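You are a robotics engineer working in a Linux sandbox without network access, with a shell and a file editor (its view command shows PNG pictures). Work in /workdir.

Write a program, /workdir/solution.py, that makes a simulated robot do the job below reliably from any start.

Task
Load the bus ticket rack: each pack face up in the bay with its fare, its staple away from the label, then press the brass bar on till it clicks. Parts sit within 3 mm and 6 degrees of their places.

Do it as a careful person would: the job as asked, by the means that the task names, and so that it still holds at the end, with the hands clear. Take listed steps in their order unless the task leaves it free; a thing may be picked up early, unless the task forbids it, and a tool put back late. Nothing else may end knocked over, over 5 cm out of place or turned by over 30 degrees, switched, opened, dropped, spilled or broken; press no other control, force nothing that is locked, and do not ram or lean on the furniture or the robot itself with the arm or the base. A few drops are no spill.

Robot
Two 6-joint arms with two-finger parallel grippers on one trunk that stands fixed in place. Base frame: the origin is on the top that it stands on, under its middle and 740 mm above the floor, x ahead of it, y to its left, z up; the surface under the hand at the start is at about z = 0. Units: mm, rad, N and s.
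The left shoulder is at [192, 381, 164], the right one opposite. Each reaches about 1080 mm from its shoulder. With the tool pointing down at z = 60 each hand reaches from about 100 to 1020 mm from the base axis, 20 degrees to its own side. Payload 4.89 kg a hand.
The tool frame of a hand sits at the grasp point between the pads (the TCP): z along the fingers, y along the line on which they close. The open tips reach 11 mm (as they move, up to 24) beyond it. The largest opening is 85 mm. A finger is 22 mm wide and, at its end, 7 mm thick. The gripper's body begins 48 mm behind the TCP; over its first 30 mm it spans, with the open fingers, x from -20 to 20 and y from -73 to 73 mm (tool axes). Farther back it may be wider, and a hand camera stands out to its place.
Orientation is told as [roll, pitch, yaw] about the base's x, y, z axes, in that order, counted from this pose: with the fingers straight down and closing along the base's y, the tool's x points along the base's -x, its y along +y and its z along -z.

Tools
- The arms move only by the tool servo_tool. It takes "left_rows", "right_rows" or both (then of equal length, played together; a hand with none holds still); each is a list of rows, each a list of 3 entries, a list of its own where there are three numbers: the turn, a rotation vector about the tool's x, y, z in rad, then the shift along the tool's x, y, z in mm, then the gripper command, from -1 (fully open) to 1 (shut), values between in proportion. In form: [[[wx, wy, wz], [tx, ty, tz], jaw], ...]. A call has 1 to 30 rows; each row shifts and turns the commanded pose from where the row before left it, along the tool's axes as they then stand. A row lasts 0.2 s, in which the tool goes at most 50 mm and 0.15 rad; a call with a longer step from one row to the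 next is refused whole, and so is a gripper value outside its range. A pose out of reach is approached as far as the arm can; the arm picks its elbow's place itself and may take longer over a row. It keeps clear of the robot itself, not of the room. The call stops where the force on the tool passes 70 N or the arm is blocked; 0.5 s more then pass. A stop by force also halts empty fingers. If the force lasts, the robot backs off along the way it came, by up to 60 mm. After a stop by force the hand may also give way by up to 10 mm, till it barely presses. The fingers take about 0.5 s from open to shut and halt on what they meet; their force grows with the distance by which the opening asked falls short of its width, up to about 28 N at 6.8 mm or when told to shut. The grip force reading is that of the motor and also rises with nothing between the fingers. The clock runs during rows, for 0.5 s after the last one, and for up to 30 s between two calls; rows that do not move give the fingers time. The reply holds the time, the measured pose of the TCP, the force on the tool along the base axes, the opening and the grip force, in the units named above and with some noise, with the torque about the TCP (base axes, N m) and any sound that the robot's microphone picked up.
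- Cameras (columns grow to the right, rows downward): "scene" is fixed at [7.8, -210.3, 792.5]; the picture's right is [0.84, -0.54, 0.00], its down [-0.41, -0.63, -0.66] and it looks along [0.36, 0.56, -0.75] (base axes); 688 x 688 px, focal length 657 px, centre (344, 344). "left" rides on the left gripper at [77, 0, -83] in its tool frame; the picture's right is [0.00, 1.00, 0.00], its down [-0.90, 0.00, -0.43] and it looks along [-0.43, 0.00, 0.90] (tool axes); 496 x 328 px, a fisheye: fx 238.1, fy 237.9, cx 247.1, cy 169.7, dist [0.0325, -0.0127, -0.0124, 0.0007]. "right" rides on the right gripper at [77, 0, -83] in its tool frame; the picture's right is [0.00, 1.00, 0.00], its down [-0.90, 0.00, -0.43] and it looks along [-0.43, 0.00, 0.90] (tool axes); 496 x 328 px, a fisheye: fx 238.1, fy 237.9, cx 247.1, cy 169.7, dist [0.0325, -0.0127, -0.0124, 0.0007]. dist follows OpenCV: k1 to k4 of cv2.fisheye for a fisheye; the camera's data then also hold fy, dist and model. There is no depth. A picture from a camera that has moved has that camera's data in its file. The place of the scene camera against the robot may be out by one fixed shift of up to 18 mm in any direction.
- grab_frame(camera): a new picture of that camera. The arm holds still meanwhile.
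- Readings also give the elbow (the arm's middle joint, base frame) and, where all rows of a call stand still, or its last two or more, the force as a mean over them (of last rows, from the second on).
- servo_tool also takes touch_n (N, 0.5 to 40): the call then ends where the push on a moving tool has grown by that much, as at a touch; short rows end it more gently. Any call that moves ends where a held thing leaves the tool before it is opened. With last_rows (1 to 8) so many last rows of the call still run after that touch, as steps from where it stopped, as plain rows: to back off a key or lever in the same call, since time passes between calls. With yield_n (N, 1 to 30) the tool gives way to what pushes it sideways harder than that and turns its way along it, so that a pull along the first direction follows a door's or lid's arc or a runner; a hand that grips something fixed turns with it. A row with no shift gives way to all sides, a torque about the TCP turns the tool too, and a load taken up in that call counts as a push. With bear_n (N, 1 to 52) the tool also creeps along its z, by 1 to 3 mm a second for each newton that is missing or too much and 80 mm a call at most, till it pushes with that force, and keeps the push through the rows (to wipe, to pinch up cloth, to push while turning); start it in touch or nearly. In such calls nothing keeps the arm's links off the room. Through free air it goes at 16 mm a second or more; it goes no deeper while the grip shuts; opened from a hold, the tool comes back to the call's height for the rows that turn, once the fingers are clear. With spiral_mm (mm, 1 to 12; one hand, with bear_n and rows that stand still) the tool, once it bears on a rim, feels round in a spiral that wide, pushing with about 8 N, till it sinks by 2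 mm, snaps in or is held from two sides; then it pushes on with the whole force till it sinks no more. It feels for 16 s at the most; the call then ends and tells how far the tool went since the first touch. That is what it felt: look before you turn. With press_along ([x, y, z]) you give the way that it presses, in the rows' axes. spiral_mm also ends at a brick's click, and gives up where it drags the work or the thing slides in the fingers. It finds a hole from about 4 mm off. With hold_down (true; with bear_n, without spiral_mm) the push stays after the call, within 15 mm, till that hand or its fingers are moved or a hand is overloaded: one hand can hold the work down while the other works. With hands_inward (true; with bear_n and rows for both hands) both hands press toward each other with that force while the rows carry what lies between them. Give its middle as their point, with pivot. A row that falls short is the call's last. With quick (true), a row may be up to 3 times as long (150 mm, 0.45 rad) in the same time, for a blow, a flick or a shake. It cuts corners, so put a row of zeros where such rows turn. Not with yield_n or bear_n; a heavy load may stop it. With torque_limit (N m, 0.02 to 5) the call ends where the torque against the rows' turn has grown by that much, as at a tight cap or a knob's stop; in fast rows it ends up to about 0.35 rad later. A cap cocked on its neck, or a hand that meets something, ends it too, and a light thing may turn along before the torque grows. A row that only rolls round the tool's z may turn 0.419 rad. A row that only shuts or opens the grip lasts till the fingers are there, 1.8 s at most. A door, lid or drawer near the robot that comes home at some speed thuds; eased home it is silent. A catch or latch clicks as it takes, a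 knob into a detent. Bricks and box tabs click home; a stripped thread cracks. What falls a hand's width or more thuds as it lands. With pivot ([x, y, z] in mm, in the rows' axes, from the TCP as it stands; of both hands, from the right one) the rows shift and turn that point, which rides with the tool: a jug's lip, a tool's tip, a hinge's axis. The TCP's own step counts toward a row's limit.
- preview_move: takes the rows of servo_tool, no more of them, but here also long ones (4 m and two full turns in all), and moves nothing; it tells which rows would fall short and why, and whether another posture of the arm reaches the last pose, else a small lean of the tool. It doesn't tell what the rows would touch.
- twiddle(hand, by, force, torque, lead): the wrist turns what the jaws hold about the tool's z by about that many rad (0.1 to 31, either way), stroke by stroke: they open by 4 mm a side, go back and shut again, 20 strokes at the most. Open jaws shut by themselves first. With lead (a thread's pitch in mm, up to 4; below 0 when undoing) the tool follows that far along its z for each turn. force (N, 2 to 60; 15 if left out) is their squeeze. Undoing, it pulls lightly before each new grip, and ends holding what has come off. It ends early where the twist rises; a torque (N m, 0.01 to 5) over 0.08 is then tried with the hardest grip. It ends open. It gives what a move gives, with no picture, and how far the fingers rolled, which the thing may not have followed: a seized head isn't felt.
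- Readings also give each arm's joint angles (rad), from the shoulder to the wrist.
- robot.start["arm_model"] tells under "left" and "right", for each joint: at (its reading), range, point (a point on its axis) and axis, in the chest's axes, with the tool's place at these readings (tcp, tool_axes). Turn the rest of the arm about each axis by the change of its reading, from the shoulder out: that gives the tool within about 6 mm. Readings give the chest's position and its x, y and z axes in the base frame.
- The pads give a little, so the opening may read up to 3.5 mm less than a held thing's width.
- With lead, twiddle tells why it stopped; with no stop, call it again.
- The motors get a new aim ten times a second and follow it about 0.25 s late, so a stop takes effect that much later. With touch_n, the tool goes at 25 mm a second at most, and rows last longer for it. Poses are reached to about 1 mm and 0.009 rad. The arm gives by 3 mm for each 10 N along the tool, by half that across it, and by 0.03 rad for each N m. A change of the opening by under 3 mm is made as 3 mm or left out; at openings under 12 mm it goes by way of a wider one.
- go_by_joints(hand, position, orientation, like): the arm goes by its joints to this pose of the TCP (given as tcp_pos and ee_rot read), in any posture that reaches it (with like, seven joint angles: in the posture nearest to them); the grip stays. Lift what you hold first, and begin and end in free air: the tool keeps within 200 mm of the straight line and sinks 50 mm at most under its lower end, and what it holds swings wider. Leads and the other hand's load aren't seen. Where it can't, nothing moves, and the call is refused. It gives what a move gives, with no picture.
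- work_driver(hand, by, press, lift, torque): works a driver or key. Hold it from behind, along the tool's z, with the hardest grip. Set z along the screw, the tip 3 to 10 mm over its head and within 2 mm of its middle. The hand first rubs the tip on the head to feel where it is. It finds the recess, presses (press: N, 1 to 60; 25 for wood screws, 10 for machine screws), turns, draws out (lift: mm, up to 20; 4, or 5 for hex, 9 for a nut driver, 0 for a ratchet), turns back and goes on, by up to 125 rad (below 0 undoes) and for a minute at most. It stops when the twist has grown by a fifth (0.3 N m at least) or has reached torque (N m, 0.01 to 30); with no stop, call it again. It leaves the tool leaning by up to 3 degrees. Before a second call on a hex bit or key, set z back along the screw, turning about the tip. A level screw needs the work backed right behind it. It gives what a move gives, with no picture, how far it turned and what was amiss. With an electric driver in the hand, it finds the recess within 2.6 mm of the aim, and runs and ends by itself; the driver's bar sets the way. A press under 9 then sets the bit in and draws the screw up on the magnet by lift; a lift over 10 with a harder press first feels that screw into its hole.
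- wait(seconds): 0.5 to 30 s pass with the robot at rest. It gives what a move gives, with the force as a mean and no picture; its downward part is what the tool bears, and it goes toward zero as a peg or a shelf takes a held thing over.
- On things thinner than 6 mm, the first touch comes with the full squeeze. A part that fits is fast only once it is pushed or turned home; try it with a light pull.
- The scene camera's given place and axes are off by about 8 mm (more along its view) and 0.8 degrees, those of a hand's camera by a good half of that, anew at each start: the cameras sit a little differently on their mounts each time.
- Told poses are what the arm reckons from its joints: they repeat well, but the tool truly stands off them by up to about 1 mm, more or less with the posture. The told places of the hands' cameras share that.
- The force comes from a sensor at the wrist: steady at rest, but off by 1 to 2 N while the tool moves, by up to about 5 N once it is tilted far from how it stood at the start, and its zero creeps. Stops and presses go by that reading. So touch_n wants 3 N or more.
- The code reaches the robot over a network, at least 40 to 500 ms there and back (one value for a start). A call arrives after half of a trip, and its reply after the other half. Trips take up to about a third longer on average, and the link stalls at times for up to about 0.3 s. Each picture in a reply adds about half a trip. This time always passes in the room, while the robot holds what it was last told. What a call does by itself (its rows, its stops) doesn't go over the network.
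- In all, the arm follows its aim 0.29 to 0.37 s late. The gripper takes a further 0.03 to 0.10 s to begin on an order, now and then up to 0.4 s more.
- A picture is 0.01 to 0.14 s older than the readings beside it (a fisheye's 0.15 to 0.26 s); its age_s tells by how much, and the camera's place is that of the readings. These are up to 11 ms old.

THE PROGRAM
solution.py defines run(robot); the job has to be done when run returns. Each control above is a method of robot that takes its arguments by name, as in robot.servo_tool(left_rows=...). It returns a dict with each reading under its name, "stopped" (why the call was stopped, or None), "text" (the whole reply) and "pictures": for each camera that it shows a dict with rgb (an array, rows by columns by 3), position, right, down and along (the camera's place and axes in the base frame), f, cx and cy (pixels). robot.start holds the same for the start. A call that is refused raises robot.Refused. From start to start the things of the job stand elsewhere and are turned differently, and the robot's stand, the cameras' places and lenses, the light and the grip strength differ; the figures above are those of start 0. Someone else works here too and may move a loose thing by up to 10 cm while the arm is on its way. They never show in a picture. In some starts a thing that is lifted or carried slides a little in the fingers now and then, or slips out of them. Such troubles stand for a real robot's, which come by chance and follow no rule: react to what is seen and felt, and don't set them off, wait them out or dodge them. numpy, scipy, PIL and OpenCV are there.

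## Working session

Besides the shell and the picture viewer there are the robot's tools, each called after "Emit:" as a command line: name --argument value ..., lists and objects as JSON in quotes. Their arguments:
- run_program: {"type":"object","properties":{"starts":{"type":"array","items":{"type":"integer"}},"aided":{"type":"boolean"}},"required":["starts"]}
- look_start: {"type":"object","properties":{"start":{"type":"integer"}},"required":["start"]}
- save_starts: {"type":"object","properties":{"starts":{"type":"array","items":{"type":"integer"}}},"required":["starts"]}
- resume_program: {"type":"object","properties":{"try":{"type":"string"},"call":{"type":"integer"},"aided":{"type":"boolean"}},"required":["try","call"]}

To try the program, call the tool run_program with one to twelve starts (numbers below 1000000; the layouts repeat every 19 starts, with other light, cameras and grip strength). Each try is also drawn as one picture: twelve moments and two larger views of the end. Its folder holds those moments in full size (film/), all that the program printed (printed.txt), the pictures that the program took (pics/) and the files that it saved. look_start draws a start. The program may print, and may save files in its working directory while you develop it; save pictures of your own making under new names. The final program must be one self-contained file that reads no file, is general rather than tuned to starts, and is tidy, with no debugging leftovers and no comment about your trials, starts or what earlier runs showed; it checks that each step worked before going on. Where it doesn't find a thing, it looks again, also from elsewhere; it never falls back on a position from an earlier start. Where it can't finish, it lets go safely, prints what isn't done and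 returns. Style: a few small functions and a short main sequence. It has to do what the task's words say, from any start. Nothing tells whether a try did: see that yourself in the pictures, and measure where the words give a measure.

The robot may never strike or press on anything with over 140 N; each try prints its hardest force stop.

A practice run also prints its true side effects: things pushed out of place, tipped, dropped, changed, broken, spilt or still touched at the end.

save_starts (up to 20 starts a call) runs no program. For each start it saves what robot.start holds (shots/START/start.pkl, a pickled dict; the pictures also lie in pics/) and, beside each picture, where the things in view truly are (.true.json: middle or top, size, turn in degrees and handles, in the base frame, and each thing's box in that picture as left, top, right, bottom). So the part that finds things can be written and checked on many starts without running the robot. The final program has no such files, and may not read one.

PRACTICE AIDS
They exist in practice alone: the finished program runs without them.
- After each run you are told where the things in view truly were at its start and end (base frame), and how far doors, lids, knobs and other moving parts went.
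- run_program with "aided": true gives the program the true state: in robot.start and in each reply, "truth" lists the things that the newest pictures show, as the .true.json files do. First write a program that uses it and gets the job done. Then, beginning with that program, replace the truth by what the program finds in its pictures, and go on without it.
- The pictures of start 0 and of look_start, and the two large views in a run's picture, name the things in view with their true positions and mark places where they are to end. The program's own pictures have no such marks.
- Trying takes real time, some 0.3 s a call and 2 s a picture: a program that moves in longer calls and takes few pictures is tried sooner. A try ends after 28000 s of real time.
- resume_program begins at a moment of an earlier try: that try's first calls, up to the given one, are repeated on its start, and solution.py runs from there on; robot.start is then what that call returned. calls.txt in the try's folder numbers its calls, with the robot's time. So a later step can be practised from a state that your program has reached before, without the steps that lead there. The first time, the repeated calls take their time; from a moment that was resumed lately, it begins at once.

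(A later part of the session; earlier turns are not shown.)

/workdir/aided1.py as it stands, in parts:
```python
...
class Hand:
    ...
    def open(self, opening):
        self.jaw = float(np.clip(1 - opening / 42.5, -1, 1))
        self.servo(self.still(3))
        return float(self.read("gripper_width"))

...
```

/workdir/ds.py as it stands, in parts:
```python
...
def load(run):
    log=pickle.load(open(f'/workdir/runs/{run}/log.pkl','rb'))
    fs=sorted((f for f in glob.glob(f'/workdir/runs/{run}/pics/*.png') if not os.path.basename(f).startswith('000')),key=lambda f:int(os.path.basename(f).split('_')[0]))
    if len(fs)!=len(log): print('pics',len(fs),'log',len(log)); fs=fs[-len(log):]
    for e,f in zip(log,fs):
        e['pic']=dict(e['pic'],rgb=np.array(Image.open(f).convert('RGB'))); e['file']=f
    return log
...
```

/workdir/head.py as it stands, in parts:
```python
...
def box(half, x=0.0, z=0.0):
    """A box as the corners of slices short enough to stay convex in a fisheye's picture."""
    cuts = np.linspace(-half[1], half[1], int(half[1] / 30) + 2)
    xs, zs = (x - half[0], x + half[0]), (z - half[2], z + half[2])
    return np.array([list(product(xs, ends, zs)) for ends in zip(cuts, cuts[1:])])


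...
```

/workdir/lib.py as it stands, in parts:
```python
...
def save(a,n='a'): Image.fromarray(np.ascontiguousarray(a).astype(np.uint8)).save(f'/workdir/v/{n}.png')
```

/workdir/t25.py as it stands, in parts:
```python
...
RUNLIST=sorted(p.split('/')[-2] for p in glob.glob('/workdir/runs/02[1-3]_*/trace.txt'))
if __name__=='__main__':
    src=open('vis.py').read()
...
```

Emit:
run_program --starts '[182,183,184,185,186,187,188,189,190,191,192,193]'

```text
start 182: the program ran to its end; ended at 402 s after 255 calls; force stops 0; side effects: none; picture: runs/028_start182/film.png
truly, at the start (base frame, mm): ticket rack middle [367.0, 162.0, 23.0], turned 91.0 degrees; cream ticket pack middle [173.0, 158.0, 7.0], turned -170.0 degrees; yellow ticket pack middle [256.0, 297.0, 7.0], turned 99.0 degrees; purple ticket pack middle [133.0, 248.0, 7.0], turned -168.0 degrees; orange ticket pack middle [183.0, 370.0, 7.0], turned -49.0 degrees; green ticket pack middle [247.0, 155.0, 7.0], turned 21.0 degrees; blue ticket pack middle [283.0, -82.0, 7.0], turned -7.0 degrees; keeper bar middle [481.0, 103.0, 11.0], turned 93.0 degrees; leaflet middle [629.0, 184.0, 133.0], turned -93.0 degrees; letter r block middle [325.0, -162.0, 12.0], turned -101.0 degrees; letter k block middle [455.0, -225.0, 12.0], turned -95.0 degrees; letter j block middle [390.0, -225.0, 12.0], turned -93.0 degrees; letter u block middle [260.0, -162.0, 12.0], turned -83.0 degrees; letter l block middle [325.0, -225.0, 12.0], turned -96.0 degrees; letter u block middle [260.0, -225.0, 12.0], turned -101.0 degrees
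truly, at the end (base frame, mm): ticket rack middle [367.0, 162.0, 23.0], turned 91.0 degrees; cream ticket pack middle [362.0, 37.0, 27.0], turned 91.0 degrees; yellow ticket pack middle [361.0, 87.0, 27.0], turned 91.0 degrees; purple ticket pack middle [361.0, 137.0, 27.0], turned 91.0 degrees; orange ticket pack middle [359.0, 188.0, 27.0], turned 91.0 degrees; green ticket pack middle [358.0, 237.0, 27.0], turned 91.0 degrees; blue ticket pack middle [357.0, 287.0, 27.0], turned 91.0 degrees; keeper bar middle [346.0, 162.0, 46.0], turned 91.0 degrees; leaflet middle [629.0, 184.0, 133.0], turned -93.0 degrees; letter r block middle [325.0, -162.0, 12.0], turned -101.0 degrees; letter u block middle [260.0, -162.0, 12.0], turned -83.0 degrees
Done: all six packs are in their bays and the bar has clicked on.

start 183: the program ran to its end; ended at 400 s after 234 calls; force stops 0; side effects: none; picture: runs/028_start183/film.png
truly, at the start (base frame, mm): ticket rack middle [391.0, 246.0, 23.0], turned -91.0 degrees; cream ticket pack middle [186.0, 228.0, 7.0], turned 93.0 degrees; yellow ticket pack middle [175.0, 323.0, 7.0], turned -127.0 degrees; purple ticket pack middle [274.0, 294.0, 7.0], turned 174.0 degrees; orange ticket pack middle [150.0, 164.0, 7.0], turned 72.0 degrees; green ticket pack middle [260.0, 153.0, 7.0], turned -29.0 degrees; blue ticket pack middle [269.0, 21.0, 7.0], turned -60.0 degrees; keeper bar middle [481.0, 231.0, 11.0], turned -89.0 degrees; letter r block middle [325.0, -112.0, 12.0], turned -101.0 degrees; leaflet middle [626.0, 227.0, 133.0], turned -86.0 degrees; letter u block middle [260.0, -112.0, 12.0], turned -83.0 degrees; letter j block middle [390.0, -175.0, 12.0], turned -93.0 degrees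; letter l block middle [325.0, -175.0, 12.0], turned -96.0 degrees; letter k block middle [455.0, -175.0, 12.0], turned -95.0 degrees; letter u block middle [260.0, -175.0, 12.0], turned -101.0 degrees
truly, at the end (base frame, mm): ticket rack middle [391.0, 243.0, 23.0], turned -91.0 degrees; cream ticket pack middle [401.0, 368.0, 27.0], turned -91.0 degrees; yellow ticket pack middle [399.0, 318.0, 27.0], turned -91.0 degrees; purple ticket pack middle [399.0, 268.0, 27.0], turned -91.0 degrees; orange ticket pack middle [399.0, 218.0, 27.0], turned -91.0 degrees; green ticket pack middle [398.0, 168.0, 27.0], turned -91.0 degrees; blue ticket pack middle [397.0, 118.0, 27.0], turned -91.0 degrees; keeper bar middle [413.0, 243.0, 46.0], turned -91.0 degrees; leaflet middle [626.0, 227.0, 133.0], turned -86.0 degrees; letter r block middle [325.0, -112.0, 12.0], turned -101.0 degrees
Done: all six packs are in their bays and the bar has clicked on.

start 184: the program ran to its end; ended at 537 s after 278 calls; force stops 0; side effects: none; picture: runs/028_start184/film.png
truly, at the start (base frame, mm): ticket rack middle [384.0, 220.0, 23.0], turned -90.0 degrees; cream ticket pack middle [276.0, 437.0, 7.0], turned 158.0 degrees; yellow ticket pack middle [263.0, 259.0, 7.0], turned -153.0 degrees; purple ticket pack middle [275.0, -5.0, 7.0], turned -83.0 degrees; orange ticket pack middle [281.0, 148.0, 7.0], turned -174.0 degrees; green ticket pack middle [117.0, 126.0, 7.0], turned 154.0 degrees; blue ticket pack middle [155.0, 346.0, 7.0], turned 159.0 degrees; keeper bar middle [473.0, 171.0, 11.0], turned -93.0 degrees; leaflet middle [623.0, 275.0, 133.0], turned -91.0 degrees; letter r block middle [325.0, -112.0, 12.0], turned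 -101.0 degrees; letter k block middle [455.0, -175.0, 12.0], turned -95.0 degrees; letter j block middle [390.0, -175.0, 12.0], turned -93.0 degrees; letter u block middle [260.0, -112.0, 12.0], turned -83.0 degrees; letter l block middle [325.0, -175.0, 12.0], turned -96.0 degrees; letter u block middle [260.0, -175.0, 12.0], turned -101.0 degrees
truly, at the end (base frame, mm): ticket rack middle [384.0, 220.0, 23.0], turned -90.0 degrees; cream ticket pack middle [391.0, 345.0, 27.0], turned -90.0 degrees; yellow ticket pack middle [391.0, 295.0, 27.0], turned -90.0 degrees; purple ticket pack middle [391.0, 245.0, 27.0], turned -90.0 degrees; orange ticket pack middle [391.0, 195.0, 27.0], turned -90.0 degrees; green ticket pack middle [392.0, 145.0, 27.0], turned -90.0 degrees; blue ticket pack middle [393.0, 95.0, 27.0], turned -90.0 degrees; keeper bar middle [405.0, 220.0, 46.0], turned -90.0 degrees; leaflet middle [623.0, 275.0, 133.0], turned -91.0 degrees; letter r block middle [325.0, -112.0, 12.0], turned -101.0 degrees; letter u block middle [260.0, -112.0, 12.0], turned -83.0 degrees
Done: all six packs are in their bays and the bar has clicked on.

start 185: the program ran to its end; ended at 464 s after 243 calls; force stops 0; side effects: none; picture: runs/028_start185/film.png
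truly, at the start (base frame, mm): ticket rack middle [377.0, 230.0, 23.0], turned -90.0 degrees; cream ticket pack middle [186.0, 240.0, 7.0], turned -178.0 degrees; yellow ticket pack middle [299.0, 518.0, 7.0], turned -148.0 degrees; purple ticket pack middle [393.0, -42.0, 7.0], turned 20.0 degrees; orange ticket pack middle [250.0, 395.0, 7.0], turned -37.0 degrees; green ticket pack middle [271.0, 87.0, 7.0], turned 104.0 degrees; blue ticket pack middle [158.0, 21.0, 7.0], turned 54.0 degrees; keeper bar middle [485.0, 285.0, 11.0], turned -94.0 degrees; letter r block middle [325.0, -112.0, 12.0], turned -101.0 degrees; leaflet middle [626.0, 131.0, 133.0], turned -89.0 degrees; letter u block middle [260.0, -112.0, 12.0], turned -83.0 degrees; letter j block middle [390.0, -175.0, 12.0], turned -93.0 degrees; letter l block middle [325.0, -175.0, 12.0], turned -96.0 degrees; letter k block middle [455.0, -175.0, 12.0], turned -95.0 degrees; letter u block middle [260.0, -175.0, 12.0], turned -101.0 degrees
truly, at the end (base frame, mm): ticket rack middle [378.0, 230.0, 23.0], turned -90.0 degrees; cream ticket pack middle [385.0, 355.0, 27.0], turned -90.0 degrees; yellow ticket pack middle [386.0, 305.0, 27.0], turned -90.0 degrees; purple ticket pack middle [386.0, 255.0, 27.0], turned -90.0 degrees; orange ticket pack middle [385.0, 206.0, 27.0], turned -90.0 degrees; green ticket pack middle [386.0, 155.0, 27.0], turned -90.0 degrees; blue ticket pack middle [385.0, 105.0, 27.0], turned -90.0 degrees; keeper bar middle [399.0, 230.0, 46.0], turned -90.0 degrees; leaflet middle [639.0, -330.0, 133.0], turned -90.0 degrees; leaflet middle [626.0, 131.0, 133.0], turned -89.0 degrees; type chase middle [375.0, -330.0, 8.0], turned -90.0 degrees; letter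 k block middle [455.0, -175.0, 12.0], turned -95.0 degrees; letter j block middle [390.0, -175.0, 12.0], turned -93.0 degrees; letter l block middle [325.0, -175.0, 12.0], turned -96.0 degrees; letter u block middle [260.0, -175.0, 12.0], turned -101.0 degrees; letter r block middle [325.0, -112.0, 12.0], turned -101.0 degrees
Done: all six packs are in their bays and the bar has clicked on.

start 186: the program ran to its end; ended at 465 s after 265 calls; force stops 0; side effects: none; picture: runs/028_start186/film.png
truly, at the start (base frame, mm): ticket rack middle [373.0, 203.0, 23.0], turned -88.0 degrees; cream ticket pack middle [274.0, 267.0, 7.0], turned -5.0 degrees; yellow ticket pack middle [170.0, 364.0, 7.0], turned 151.0 degrees; purple ticket pack middle [238.0, -27.0, 7.0], turned 142.0 degrees; orange ticket pack middle [251.0, 128.0, 7.0], turned -170.0 degrees; green ticket pack middle [148.0, 144.0, 7.0], turned 103.0 degrees; blue ticket pack middle [262.0, 366.0, 7.0], turned -78.0 degrees; keeper bar middle [484.0, 85.0, 11.0], turned -89.0 degrees; leaflet middle [631.0, 144.0, 133.0], turned -88.0 degrees; letter r block middle [325.0, -162.0, 12.0], turned -101.0 degrees; letter u block middle [260.0, -162.0, 12.0], turned -83.0 degrees; letter j block middle [390.0, -225.0, 12.0], turned -93.0 degrees; letter l block middle [325.0, -225.0, 12.0], turned -96.0 degrees; letter k block middle [455.0, -225.0, 12.0], turned -95.0 degrees; letter u block middle [260.0, -225.0, 12.0], turned -101.0 degrees
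truly, at the end (base frame, mm): ticket rack middle [374.0, 203.0, 23.0], turned -88.0 degrees; cream ticket pack middle [378.0, 329.0, 27.0], turned -88.0 degrees; yellow ticket pack middle [378.0, 279.0, 27.0], turned -88.0 degrees; purple ticket pack middle [381.0, 229.0, 27.0], turned -88.0 degrees; orange ticket pack middle [382.0, 179.0, 27.0], turned -88.0 degrees; green ticket pack middle [384.0, 129.0, 27.0], turned -89.0 degrees; blue ticket pack middle [385.0, 79.0, 27.0], turned -89.0 degrees; keeper bar middle [395.0, 204.0, 46.0], turned -88.0 degrees; leaflet middle [631.0, 144.0, 133.0], turned -88.0 degrees
Done: all six packs are in their bays and the bar has clicked on.

start 187: the program ran to its end; ended at 519 s after 311 calls; force stops 0; side effects: none; picture: runs/028_start187/film.png
truly, at the start (base frame, mm): ticket rack middle [382.0, 194.0, 23.0], turned -88.0 degrees; cream ticket pack middle [273.0, 192.0, 7.0], turned 100.0 degrees; yellow ticket pack middle [172.0, 340.0, 7.0], turned -7.0 degrees; purple ticket pack middle [159.0, 27.0, 7.0], turned -40.0 degrees; orange ticket pack middle [462.0, 452.0, 7.0], turned -161.0 degrees; green ticket pack middle [190.0, 123.0, 7.0], turned -154.0 degrees; blue ticket pack middle [190.0, 218.0, 7.0], turned -88.0 degrees; keeper bar middle [491.0, 225.0, 11.0], turned 94.0 degrees; leaflet middle [646.0, 191.0, 133.0], turned -89.0 degrees; letter r block middle [325.0, -112.0, 12.0], turned -101.0 degrees; letter k block middle [455.0, -175.0, 12.0], turned -95.0 degrees; letter j block middle [390.0, -175.0, 12.0], turned -93.0 degrees; letter u block middle [260.0, -112.0, 12.0], turned -83.0 degrees; letter l block middle [325.0, -175.0, 12.0], turned -96.0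 degrees
truly, at the end (base frame, mm): ticket rack middle [382.0, 194.0, 23.0], turned -88.0 degrees; cream ticket pack middle [384.0, 320.0, 27.0], turned -88.0 degrees; yellow ticket pack middle [387.0, 269.0, 27.0], turned -88.0 degrees; purple ticket pack middle [389.0, 220.0, 27.0], turned -88.0 degrees; orange ticket pack middle [391.0, 170.0, 27.0], turned -88.0 degrees; green ticket pack middle [394.0, 120.0, 27.0], turned -88.0 degrees; blue ticket pack middle [395.0, 70.0, 27.0], turned -88.0 degrees; keeper bar middle [404.0, 195.0, 46.0], turned 92.0 degrees; leaflet middle [639.0, -330.0, 133.0], turned -90.0 degrees; leaflet middle [646.0, 191.0, 133.0], turned -89.0 degrees; type chase middle [375.0, -330.0, 8.0], turned -90.0 degrees; letter k block middle [455.0, -175.0, 12.0], turned -95.0 degrees; letter j block middle [390.0, -175.0, 12.0], turned -93.0 degrees; letter l block middle [325.0, -175.0, 12.0], turned -96.0 degrees; letter u block middle [260.0, -175.0, 12.0], turned -101.0 degrees; letter r block middle [325.0, -112.0, 12.0], turned -101.0 degrees
Done: all six packs are in their bays and the bar has clicked on.

start 188: the program ran to its end; ended at 533 s after 275 calls; force stops 0; side effects: none; picture: runs/028_start188/film.png
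truly, at the start (base frame, mm): ticket rack middle [363.0, 201.0, 23.0], turned -80.0 degrees; cream ticket pack middle [133.0, 3.0, 7.0], turned -99.0 degrees; yellow ticket pack middle [322.0, 516.0, 7.0], turned 59.0 degrees; purple ticket pack middle [230.0, 114.0, 7.0], turned 176.0 degrees; orange ticket pack middle [187.0, 379.0, 7.0], turned 34.0 degrees; green ticket pack middle [105.0, 123.0, 7.0], turned 11.0 degrees; blue ticket pack middle [231.0, 225.0, 7.0], turned -153.0 degrees; keeper bar middle [472.0, 260.0, 11.0], turned -89.0 degrees; leaflet middle [622.0, 134.0, 133.0], turned -86.0 degrees; letter r block middle [325.0, -112.0, 12.0], turned -101.0 degrees; letter k block middle [455.0, -175.0, 12.0], turned -95.0 degrees; letter j block middle [390.0, -175.0, 12.0], turned -93.0 degrees; letter u block middle [260.0, -112.0, 12.0], turned -83.0 degrees; letter l block middle [325.0, -175.0, 12.0], turned -96.0 degrees
truly, at the end (base frame, mm): ticket rack middle [363.0, 201.0, 23.0], turned -80.0 degrees; cream ticket pack middle [350.0, 325.0, 27.0], turned -81.0 degrees; yellow ticket pack middle [359.0, 276.0, 27.0], turned -81.0 degrees; purple ticket pack middle [367.0, 227.0, 27.0], turned -81.0 degrees; orange ticket pack middle [375.0, 178.0, 27.0], turned -80.0 degrees; green ticket pack middle [384.0, 128.0, 27.0], turned -80.0 degrees; blue ticket pack middle [392.0, 79.0, 27.0], turned -81.0 degrees; keeper bar middle [385.0, 204.0, 46.0], turned -80.0 degrees; leaflet middle [639.0, -330.0, 133.0], turned -90.0 degrees; leaflet middle [622.0, 134.0, 133.0], turned -86.0 degrees; type chase middle [375.0, -330.0, 8.0], turned -90.0 degrees; letter k block middle [455.0, -175.0, 12.0], turned -95.0 degrees; letter j block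 middle [390.0, -175.0, 12.0], turned -93.0 degrees; letter l block middle [325.0, -175.0, 12.0], turned -96.0 degrees; letter u block middle [260.0, -175.0, 12.0], turned -101.0 degrees; letter r block middle [325.0, -112.0, 12.0], turned -101.0 degrees
Done: all six packs are in their bays and the bar has clicked on.

start 189: the program ran to its end; ended at 416 s after 228 calls; force stops 0; side effects: none; picture: runs/028_start189/film.png
truly, at the start (base frame, mm): ticket rack middle [391.0, 241.0, 23.0], turned -93.0 degrees; cream ticket pack middle [167.0, 207.0, 7.0], turned 43.0 degrees; yellow ticket pack middle [273.0, 553.0, 7.0], turned -160.0 degrees; purple ticket pack middle [432.0, 14.0, 7.0], turned -79.0 degrees; orange ticket pack middle [272.0, 345.0, 7.0], turned -129.0 degrees; green ticket pack middle [210.0, 92.0, 7.0], turned -7.0 degrees; blue ticket pack middle [314.0, -54.0, 7.0], turned -116.0 degrees; keeper bar middle [480.0, 230.0, 11.0], turned -88.0 degrees; leaflet middle [619.0, 312.0, 133.0], turned -93.0 degrees; letter k block middle [455.0, -175.0, 12.0], turned -95.0 degrees; letter r block middle [325.0, -112.0, 12.0], turned -101.0 degrees; letter j block middle [390.0, -175.0, 12.0], turned -93.0 degrees; letter l block middle [325.0, -175.0, 12.0], turned -96.0 degrees; letter u block middle [260.0, -112.0, 12.0], turned -83.0 degrees; letter u block middle [260.0, -175.0, 12.0], turned -101.0 degrees; leaflet middle [639.0, -330.0, 133.0], turned -90.0 degrees
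truly, at the end (base frame, mm): ticket rack middle [391.0, 242.0, 23.0], turned -93.0 degrees; cream ticket pack middle [404.0, 366.0, 27.0], turned -93.0 degrees; yellow ticket pack middle [402.0, 316.0, 27.0], turned -93.0 degrees; purple ticket pack middle [399.0, 266.0, 27.0], turned -93.0 degrees; orange ticket pack middle [397.0, 216.0, 27.0], turned -93.0 degrees; green ticket pack middle [395.0, 167.0, 27.0], turned -93.0 degrees; blue ticket pack middle [393.0, 117.0, 27.0], turned -93.0 degrees; keeper bar middle [412.0, 241.0, 46.0], turned -93.0 degrees; leaflet middle [619.0, 312.0, 133.0], turned -93.0 degrees; leaflet middle [639.0, -330.0, 133.0], turned -90.0 degrees; type chase middle [375.0, -330.0, 8.0], turned -90.0 degrees; letter k block middle [455.0, -175.0, 12.0], turned -95.0 degrees; letter j block middle [390.0, -175.0, 12.0], turned -93.0 degrees; letter l block middle [325.0, -175.0, 12.0], turned -96.0 degrees; letter u block middle [260.0, -175.0, 12.0], turned -101.0 degrees; letter r block middle [325.0, -112.0, 12.0], turned -101.0 degrees
Done: all six packs are in their bays and the bar has clicked on.

start 190: the program ran to its end; ended at 445 s after 348 calls; force stops 0; side effects: none; picture: runs/028_start190/film.png
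truly, at the start (base frame, mm): ticket rack middle [373.0, 225.0, 23.0], turned -87.0 degrees; cream ticket pack middle [213.0, 200.0, 7.0], turned 85.0 degrees; yellow ticket pack middle [366.0, 474.0, 7.0], turned -10.0 degrees; purple ticket pack middle [225.0, 112.0, 7.0], turned -42.0 degrees; orange ticket pack middle [260.0, 342.0, 7.0], turned -92.0 degrees; green ticket pack middle [96.0, 313.0, 7.0], turned -102.0 degrees; blue ticket pack middle [234.0, 285.0, 7.0], turned -106.0 degrees; keeper bar middle [468.0, 239.0, 11.0], turned -89.0 degrees; leaflet middle [618.0, 213.0, 133.0], turned -93.0 degrees; letter k block middle [455.0, -175.0, 12.0], turned -95.0 degrees; letter r block middle [325.0, -112.0, 12.0], turned -101.0 degrees; letter j block middle [390.0, -175.0, 12.0], turned -93.0 degrees; letter l block middle [325.0, -175.0, 12.0], turned -96.0 degrees; letter u block middle [260.0, -112.0, 12.0], turned -83.0 degrees; letter u block middle [260.0, -175.0, 12.0], turned -101.0 degrees; leaflet middle [639.0, -330.0, 133.0], turned -90.0 degrees
truly, at the end (base frame, mm): ticket rack middle [373.0, 225.0, 23.0], turned -87.0 degrees; cream ticket pack middle [374.0, 350.0, 27.0], turned -87.0 degrees; yellow ticket pack middle [377.0, 300.0, 27.0], turned -88.0 degrees; purple ticket pack middle [379.0, 250.0, 27.0], turned -88.0 degrees; orange ticket pack middle [382.0, 201.0, 27.0], turned -87.0 degrees; green ticket pack middle [384.0, 151.0, 27.0], turned -87.0 degrees; blue ticket pack middle [387.0, 101.0, 27.0], turned -87.0 degrees; keeper bar middle [394.0, 226.0, 46.0], turned -87.0 degrees; leaflet middle [618.0, 213.0, 133.0], turned -93.0 degrees; leaflet middle [639.0, -330.0, 133.0], turned -90.0 degrees; type chase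 middle [375.0, -330.0, 8.0], turned -90.0 degrees; letter k block middle [455.0, -175.0, 12.0], turned -95.0 degrees; letter j block middle [390.0, -175.0, 12.0], turned -93.0 degrees; letter l block middle [325.0, -175.0, 12.0], turned -96.0 degrees; letter u block middle [260.0, -175.0, 12.0], turned -101.0 degrees; letter r block middle [325.0, -112.0, 12.0], turned -101.0 degrees
Done: all six packs are in their bays and the bar has clicked on.

start 191: the program ran to its end; ended at 520 s after 332 calls; force stops 0; side effects: none; picture: runs/028_start191/film.png
truly, at the start (base frame, mm): ticket rack middle [371.0, 253.0, 23.0], turned -88.0 degrees; cream ticket pack middle [142.0, 242.0, 7.0], turned 162.0 degrees; yellow ticket pack middle [229.0, 269.0, 7.0], turned -168.0 degrees; purple ticket pack middle [194.0, -40.0, 7.0], turned 24.0 degrees; orange ticket pack middle [169.0, 349.0, 7.0], turned 99.0 degrees; green ticket pack middle [205.0, 61.0, 7.0], turned 25.0 degrees; blue ticket pack middle [260.0, 458.0, 7.0], turned -102.0 degrees; keeper bar middle [470.0, 341.0, 11.0], turned 91.0 degrees; letter r block middle [325.0, -112.0, 12.0], turned -101.0 degrees; leaflet middle [627.0, 280.0, 133.0], turned -90.0 degrees; letter u block middle [260.0, -112.0, 12.0], turned -83.0 degrees; letter j block middle [390.0, -175.0, 12.0], turned -93.0 degrees; letter l block middle [325.0, -175.0, 12.0], turned -96.0 degrees; letter k block middle [455.0, -175.0, 12.0], turned -95.0 degrees; letter u block middle [260.0, -175.0, 12.0], turned -101.0 degrees
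truly, at the end (base frame, mm): ticket rack middle [371.0, 253.0, 23.0], turned -88.0 degrees; cream ticket pack middle [376.0, 379.0, 27.0], turned -89.0 degrees; yellow ticket pack middle [377.0, 329.0, 27.0], turned -88.0 degrees; purple ticket pack middle [379.0, 279.0, 27.0], turned -89.0 degrees; orange ticket pack middle [380.0, 229.0, 27.0], turned -89.0 degrees; green ticket pack middle [382.0, 179.0, 27.0], turned -88.0 degrees; blue ticket pack middle [383.0, 129.0, 27.0], turned -89.0 degrees; keeper bar middle [393.0, 254.0, 46.0], turned 92.0 degrees; leaflet middle [627.0, 280.0, 133.0], turned -90.0 degrees; leaflet middle [639.0, -330.0, 133.0], turned -90.0 degrees; type chase middle [375.0, -330.0, 8.0], turned -90.0 degrees; letter k block middle [455.0, -175.0, 12.0], turned -95.0 degrees; letter j block middle [390.0, -175.0, 12.0], turned -93.0 degrees; letter l block middle [325.0, -175.0, 12.0], turned -96.0 degrees; letter u block middle [260.0, -175.0, 12.0], turned -101.0 degrees; letter r block middle [325.0, -112.0, 12.0], turned -101.0 degrees
Done: all six packs are in their bays and the bar has clicked on.

start 192: the program ran to its end; ended at 422 s after 258 calls; force stops 0; side effects: none; picture: runs/028_start192/film.png
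truly, at the start (base frame, mm): ticket rack middle [378.0, 248.0, 23.0], turned -90.0 degrees; cream ticket pack middle [198.0, 410.0, 7.0], turned -88.0 degrees; yellow ticket pack middle [248.0, 336.0, 7.0], turned -72.0 degrees; purple ticket pack middle [248.0, 248.0, 7.0], turned -14.0 degrees; orange ticket pack middle [353.0, 526.0, 7.0], turned 4.0 degrees; green ticket pack middle [264.0, 147.0, 7.0], turned -60.0 degrees; blue ticket pack middle [174.0, 181.0, 7.0], turned 171.0 degrees; keeper bar middle [480.0, 298.0, 11.0], turned -93.0 degrees; letter r block middle [325.0, -112.0, 12.0], turned -101.0 degrees; leaflet middle [622.0, 161.0, 133.0], turned -88.0 degrees; letter u block middle [260.0, -112.0, 12.0], turned -83.0 degrees; letter j block middle [390.0, -175.0, 12.0], turned -93.0 degrees; letter l block middle [325.0, -175.0, 12.0], turned -96.0 degrees; letter k block middle [455.0, -175.0, 12.0], turned -95.0 degrees; letter u block middle [260.0, -175.0, 12.0], turned -101.0 degrees
truly, at the end (base frame, mm): ticket rack middle [378.0, 248.0, 23.0], turned -90.0 degrees; cream ticket pack middle [385.0, 373.0, 27.0], turned -90.0 degrees; yellow ticket pack middle [386.0, 323.0, 27.0], turned -90.0 degrees; purple ticket pack middle [386.0, 273.0, 27.0], turned -90.0 degrees; orange ticket pack middle [386.0, 223.0, 27.0], turned -89.0 degrees; green ticket pack middle [387.0, 173.0, 27.0], turned -90.0 degrees; blue ticket pack middle [387.0, 123.0, 27.0], turned -90.0 degrees; keeper bar middle [400.0, 248.0, 46.0], turned -90.0 degrees; leaflet middle [622.0, 161.0, 133.0], turned -88.0 degrees; leaflet middle [639.0, -330.0, 133.0], turned -90.0 degrees; type chase middle [375.0, -330.0, 8.0], turned -90.0 degrees; letter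 k block middle [455.0, -175.0, 12.0], turned -95.0 degrees; letter j block middle [390.0, -175.0, 12.0], turned -93.0 degrees; letter l block middle [325.0, -175.0, 12.0], turned -96.0 degrees; letter u block middle [260.0, -175.0, 12.0], turned -101.0 degrees; letter r block middle [325.0, -112.0, 12.0], turned -101.0 degrees
Done: all six packs are in their bays and the bar has clicked on.

start 193: the program ran to its end; ended at 375 s after 266 calls; force stops 0; side effects: none; picture: runs/028_start193/film.png
truly, at the start (base frame, mm): ticket rack middle [383.0, 228.0, 23.0], turned -91.0 degrees; cream ticket pack middle [277.0, 386.0, 7.0], turned -87.0 degrees; yellow ticket pack middle [167.0, 216.0, 7.0], turned -174.0 degrees; purple ticket pack middle [239.0, 67.0, 7.0], turned 156.0 degrees; orange ticket pack middle [204.0, 427.0, 7.0], turned 170.0 degrees; green ticket pack middle [266.0, 150.0, 7.0], turned -85.0 degrees; blue ticket pack middle [219.0, 321.0, 7.0], turned -109.0 degrees; keeper bar middle [491.0, 268.0, 11.0], turned -96.0 degrees; leaflet middle [634.0, 220.0, 133.0], turned -90.0 degrees; letter r block middle [325.0, -112.0, 12.0], turned -101.0 degrees; letter k block middle [455.0, -175.0, 12.0], turned -95.0 degrees; letter j block middle [390.0, -175.0, 12.0], turned -93.0 degrees; letter l block middle [325.0, -175.0, 12.0], turned -96.0 degrees; letter u block middle [260.0, -112.0, 12.0], turned -83.0 degrees; letter u block middle [260.0, -175.0, 12.0], turned -101.0 degrees; leaflet middle [639.0, -330.0, 133.0], turned -90.0 degrees
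truly, at the end (base frame, mm): ticket rack middle [383.0, 228.0, 23.0], turned -91.0 degrees; cream ticket pack middle [393.0, 353.0, 27.0], turned -92.0 degrees; yellow ticket pack middle [392.0, 303.0, 27.0], turned -91.0 degrees; purple ticket pack middle [391.0, 253.0, 27.0], turned -92.0 degrees; orange ticket pack middle [389.0, 203.0, 27.0], turned -92.0 degrees; green ticket pack middle [388.0, 153.0, 27.0], turned -92.0 degrees; blue ticket pack middle [388.0, 103.0, 27.0], turned -92.0 degrees; keeper bar middle [404.0, 227.0, 46.0], turned -91.0 degrees; leaflet middle [634.0, 220.0, 133.0], turned -90.0 degrees; letter r block middle [325.0, -112.0, 12.0], turned -101.0 degrees
Done: all six packs are in their bays and the bar has clicked on.
```

```bash
cd /workdir; ls runs/028_start183 runs/028_start183/film; for d in runs/028_start*; do echo "$d: $(wc -l < $d/calls.txt) calls; kinds: $(cut -d' ' -f4- $d/calls.txt | sort | uniq -c | sort -rn | awk '{$1=$1};1' | cut -c1-90 | tr '\n' '|')"; done
```

```text
runs/028_start183:
calls.txt
film
film.png
pics
printed.txt
solution.py

runs/028_start183/film:
00_0s.png
01_22s.png
02_45s.png
03_73s.png
04_91s.png
05_123s.png
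06_144s.png
07_187s.png
08_223s.png
09_278s.png
10_330s.png
11_400s.png
runs/028_start182: 255 calls; kinds: 132 servo_tool|86 preview_move|37 grab_frame|
runs/028_start183: 234 calls; kinds: 138 servo_tool|55 preview_move|41 grab_frame|
runs/028_start184: 278 calls; kinds: 149 servo_tool|90 preview_move|39 grab_frame|
runs/028_start185: 243 calls; kinds: 143 servo_tool|58 preview_move|42 grab_frame|
runs/028_start186: 265 calls; kinds: 143 servo_tool|84 preview_move|38 grab_frame|
runs/028_start187: 311 calls; kinds: 175 servo_tool|85 preview_move|51 grab_frame|
runs/028_start188: 275 calls; kinds: 156 servo_tool|75 preview_move|44 grab_frame|
runs/028_start189: 228 calls; kinds: 128 servo_tool|58 preview_move|42 grab_frame|
runs/028_start190: 348 calls; kinds: 157 servo_tool|148 preview_move|43 grab_frame|
runs/028_start191: 332 calls; kinds: 172 servo_tool|116 preview_move|44 grab_frame|
runs/028_start192: 258 calls; kinds: 138 servo_tool|78 preview_move|42 grab_frame|
runs/028_start193: 266 calls; kinds: 140 servo_tool|88 preview_move|38 grab_frame|
```

View /workdir/runs/028_start183/film.png

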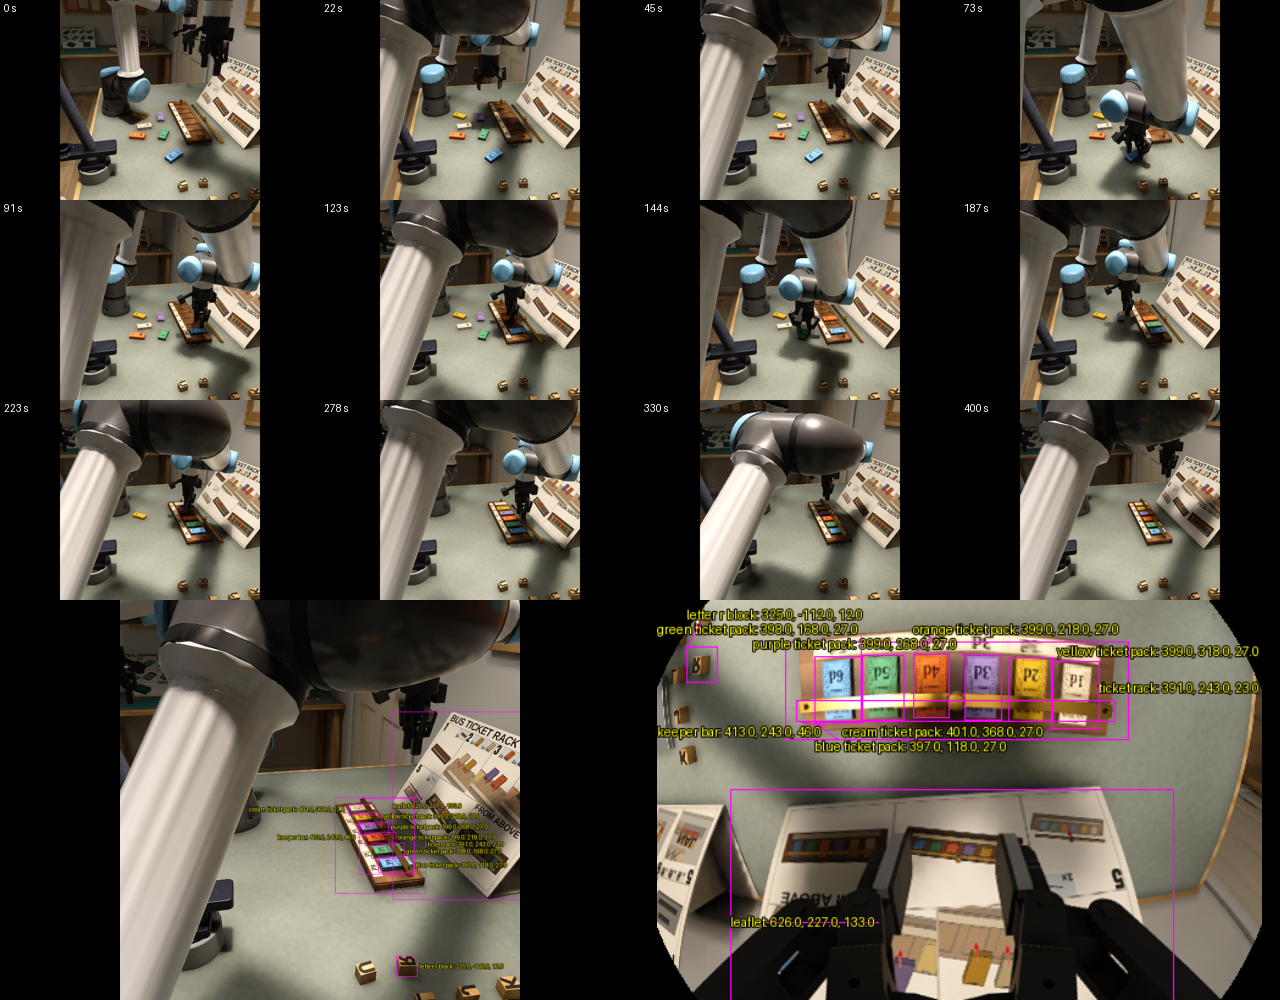

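```bash
cd /workdir && cat > cs.py <<'EOF'
import sys,glob,os,json,numpy as np,cv2
from PIL import Image
def pics(run):
    fs=[f for f in glob.glob(f'runs/{run}/pics/*.png') if not os.path.basename(f).startswith('000')]
    return sorted(fs,key=lambda f:int(os.path.basename(f).split('_')[0]))
if __name__=='__main__':
    run=sys.argv[1]; lo=int(sys.argv[2]) if len(sys.argv)>2 else 9; hi=int(sys.argv[3]) if len(sys.argv)>3 else 999
    k=float(sys.argv[4]) if len(sys.argv)>4 else 0.5
    T=[l.split()[1] for l in open(f'runs/{run}/calls.txt') if 'grab_frame' in l]
    ims=[]
    for i,f in list(enumerate(pics(run)))[lo:hi]:
        im=cv2.resize(np.array(Image.open(f).convert('RGB')),None,fx=k,fy=k,interpolation=cv2.INTER_AREA)
        cv2.putText(im,f'{i} {T[i]}s {os.path.basename(f).split("_")[1][0]}',(3,13),0,0.45,(0,255,255),1,cv2.LINE_AA); ims.append(im)
    cols=int(1500/ims[0].shape[1])
    while len(ims)%cols: ims.append(ims[0]*0)
    Image.fromarray(np.vstack([np.hstack(ims[i:i+cols]) for i in range(0,len(ims),cols)])).save(f'v/cs_{run}.png')
EOF
python3 cs.py 028_start183; python3 cs.py 028_start187; ls runs/028_start183/pics | head -8; cat runs/028_start183/pics/$(ls runs/028_start183/pics | grep json | tail -1)
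```

```text
000_left.json
000_left.png
000_right.json
000_right.png
000_scene.json
000_scene.png
009_right.json
009_right.png
{"position": [385.2, 242.9, 250.4], "right": [0.0034, 1.0, -0.0013], "down": [0.9031, -0.0025, 0.4296], "along": [0.4296, -0.0026, -0.9031], "f": 238.1, "cx": 247.1, "cy": 169.7, "fy": 237.9, "dist": [0.0325, -0.0127, -0.0124, 0.0007], "model": "fisheye", "age_s": 0.211}
```

View /workdir/v/cs_028_start183.png

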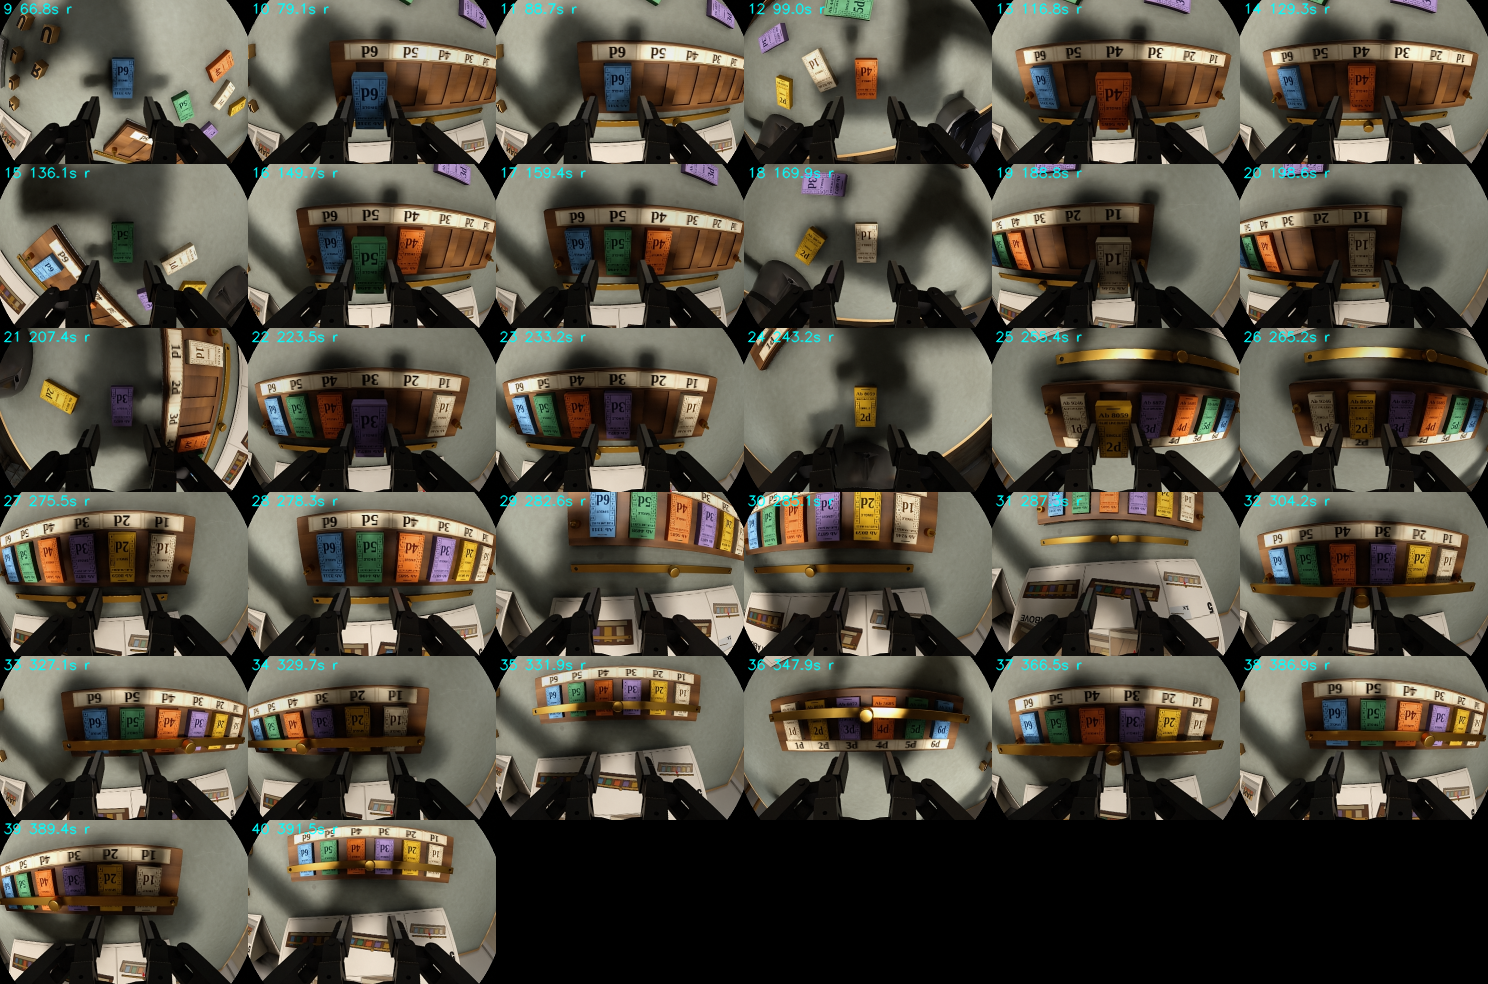

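View /workdir/v/cs_028_start187.png

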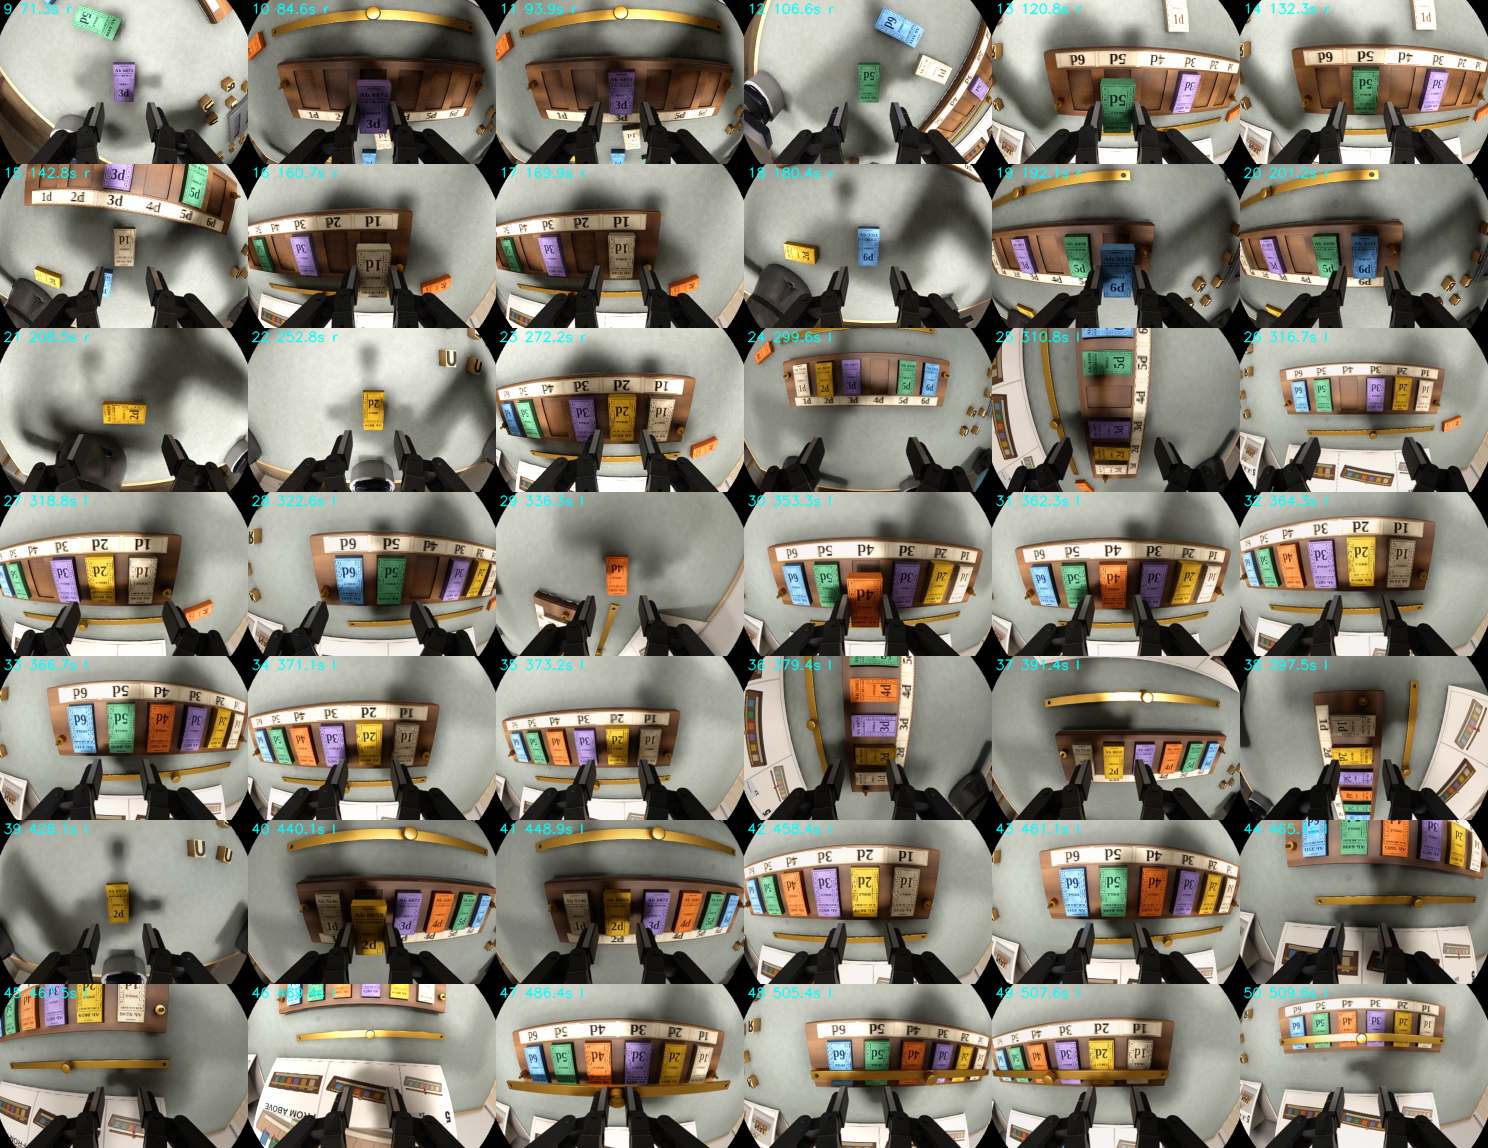

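```bash
cd /workdir && python3 - <<'EOF'
from cs import pics
from PIL import Image
import numpy as np,cv2
def crop(run,i,box,k):
    im=np.array(Image.open(pics(run)[i]).convert('RGB'))[box[1]:box[3],box[0]:box[2]]
    return cv2.resize(im,None,fx=k,fy=k,interpolation=cv2.INTER_CUBIC)
a=[crop('028_start183',i,(0,40,496,260),1.5) for i in (32,33,34,36)]
b=[crop('028_start187',i,(130,70,378,235),1.5) for i in (23,32,36,37)]
W=a[0].shape[1]*2
b=np.hstack(b); b=b[:,:W]
Image.fromarray(np.vstack([np.hstack(a[:2]),np.hstack(a[2:]),b])).save('v/a.png')
EOF
awk '$2>295 && $2<330' runs/028_start183/calls.txt | tr '\n' ';'; echo; awk '$2>250 && $2<275' runs/028_start187/calls.txt | tr '\n' ';'
```

```text
178 295.8 s servo_tool;179 299.0 s servo_tool;180 300.8 s servo_tool;181 302.4 s servo_tool;182 302.5 s preview_move;183 304.1 s servo_tool;184 304.2 s grab_frame;185 306.9 s servo_tool;186 308.4 s servo_tool;187 311.5 s servo_tool;188 313.2 s servo_tool;189 315.6 s servo_tool;190 318.0 s servo_tool;191 320.6 s servo_tool;192 322.0 s servo_tool;193 323.3 s servo_tool;194 325.1 s servo_tool;195 325.2 s preview_move;196 327.0 s servo_tool;197 327.1 s grab_frame;198 327.3 s preview_move;199 329.5 s servo_tool;200 329.7 s grab_frame;
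153 252.8 s servo_tool;154 252.8 s grab_frame;155 253.6 s preview_move;156 253.7 s preview_move;157 254.9 s servo_tool;158 258.7 s servo_tool;159 260.4 s servo_tool;160 261.8 s servo_tool;161 261.9 s preview_move;162 268.6 s servo_tool;163 270.5 s servo_tool;164 272.1 s servo_tool;165 272.2 s grab_frame;166 274.6 s servo_tool;
```

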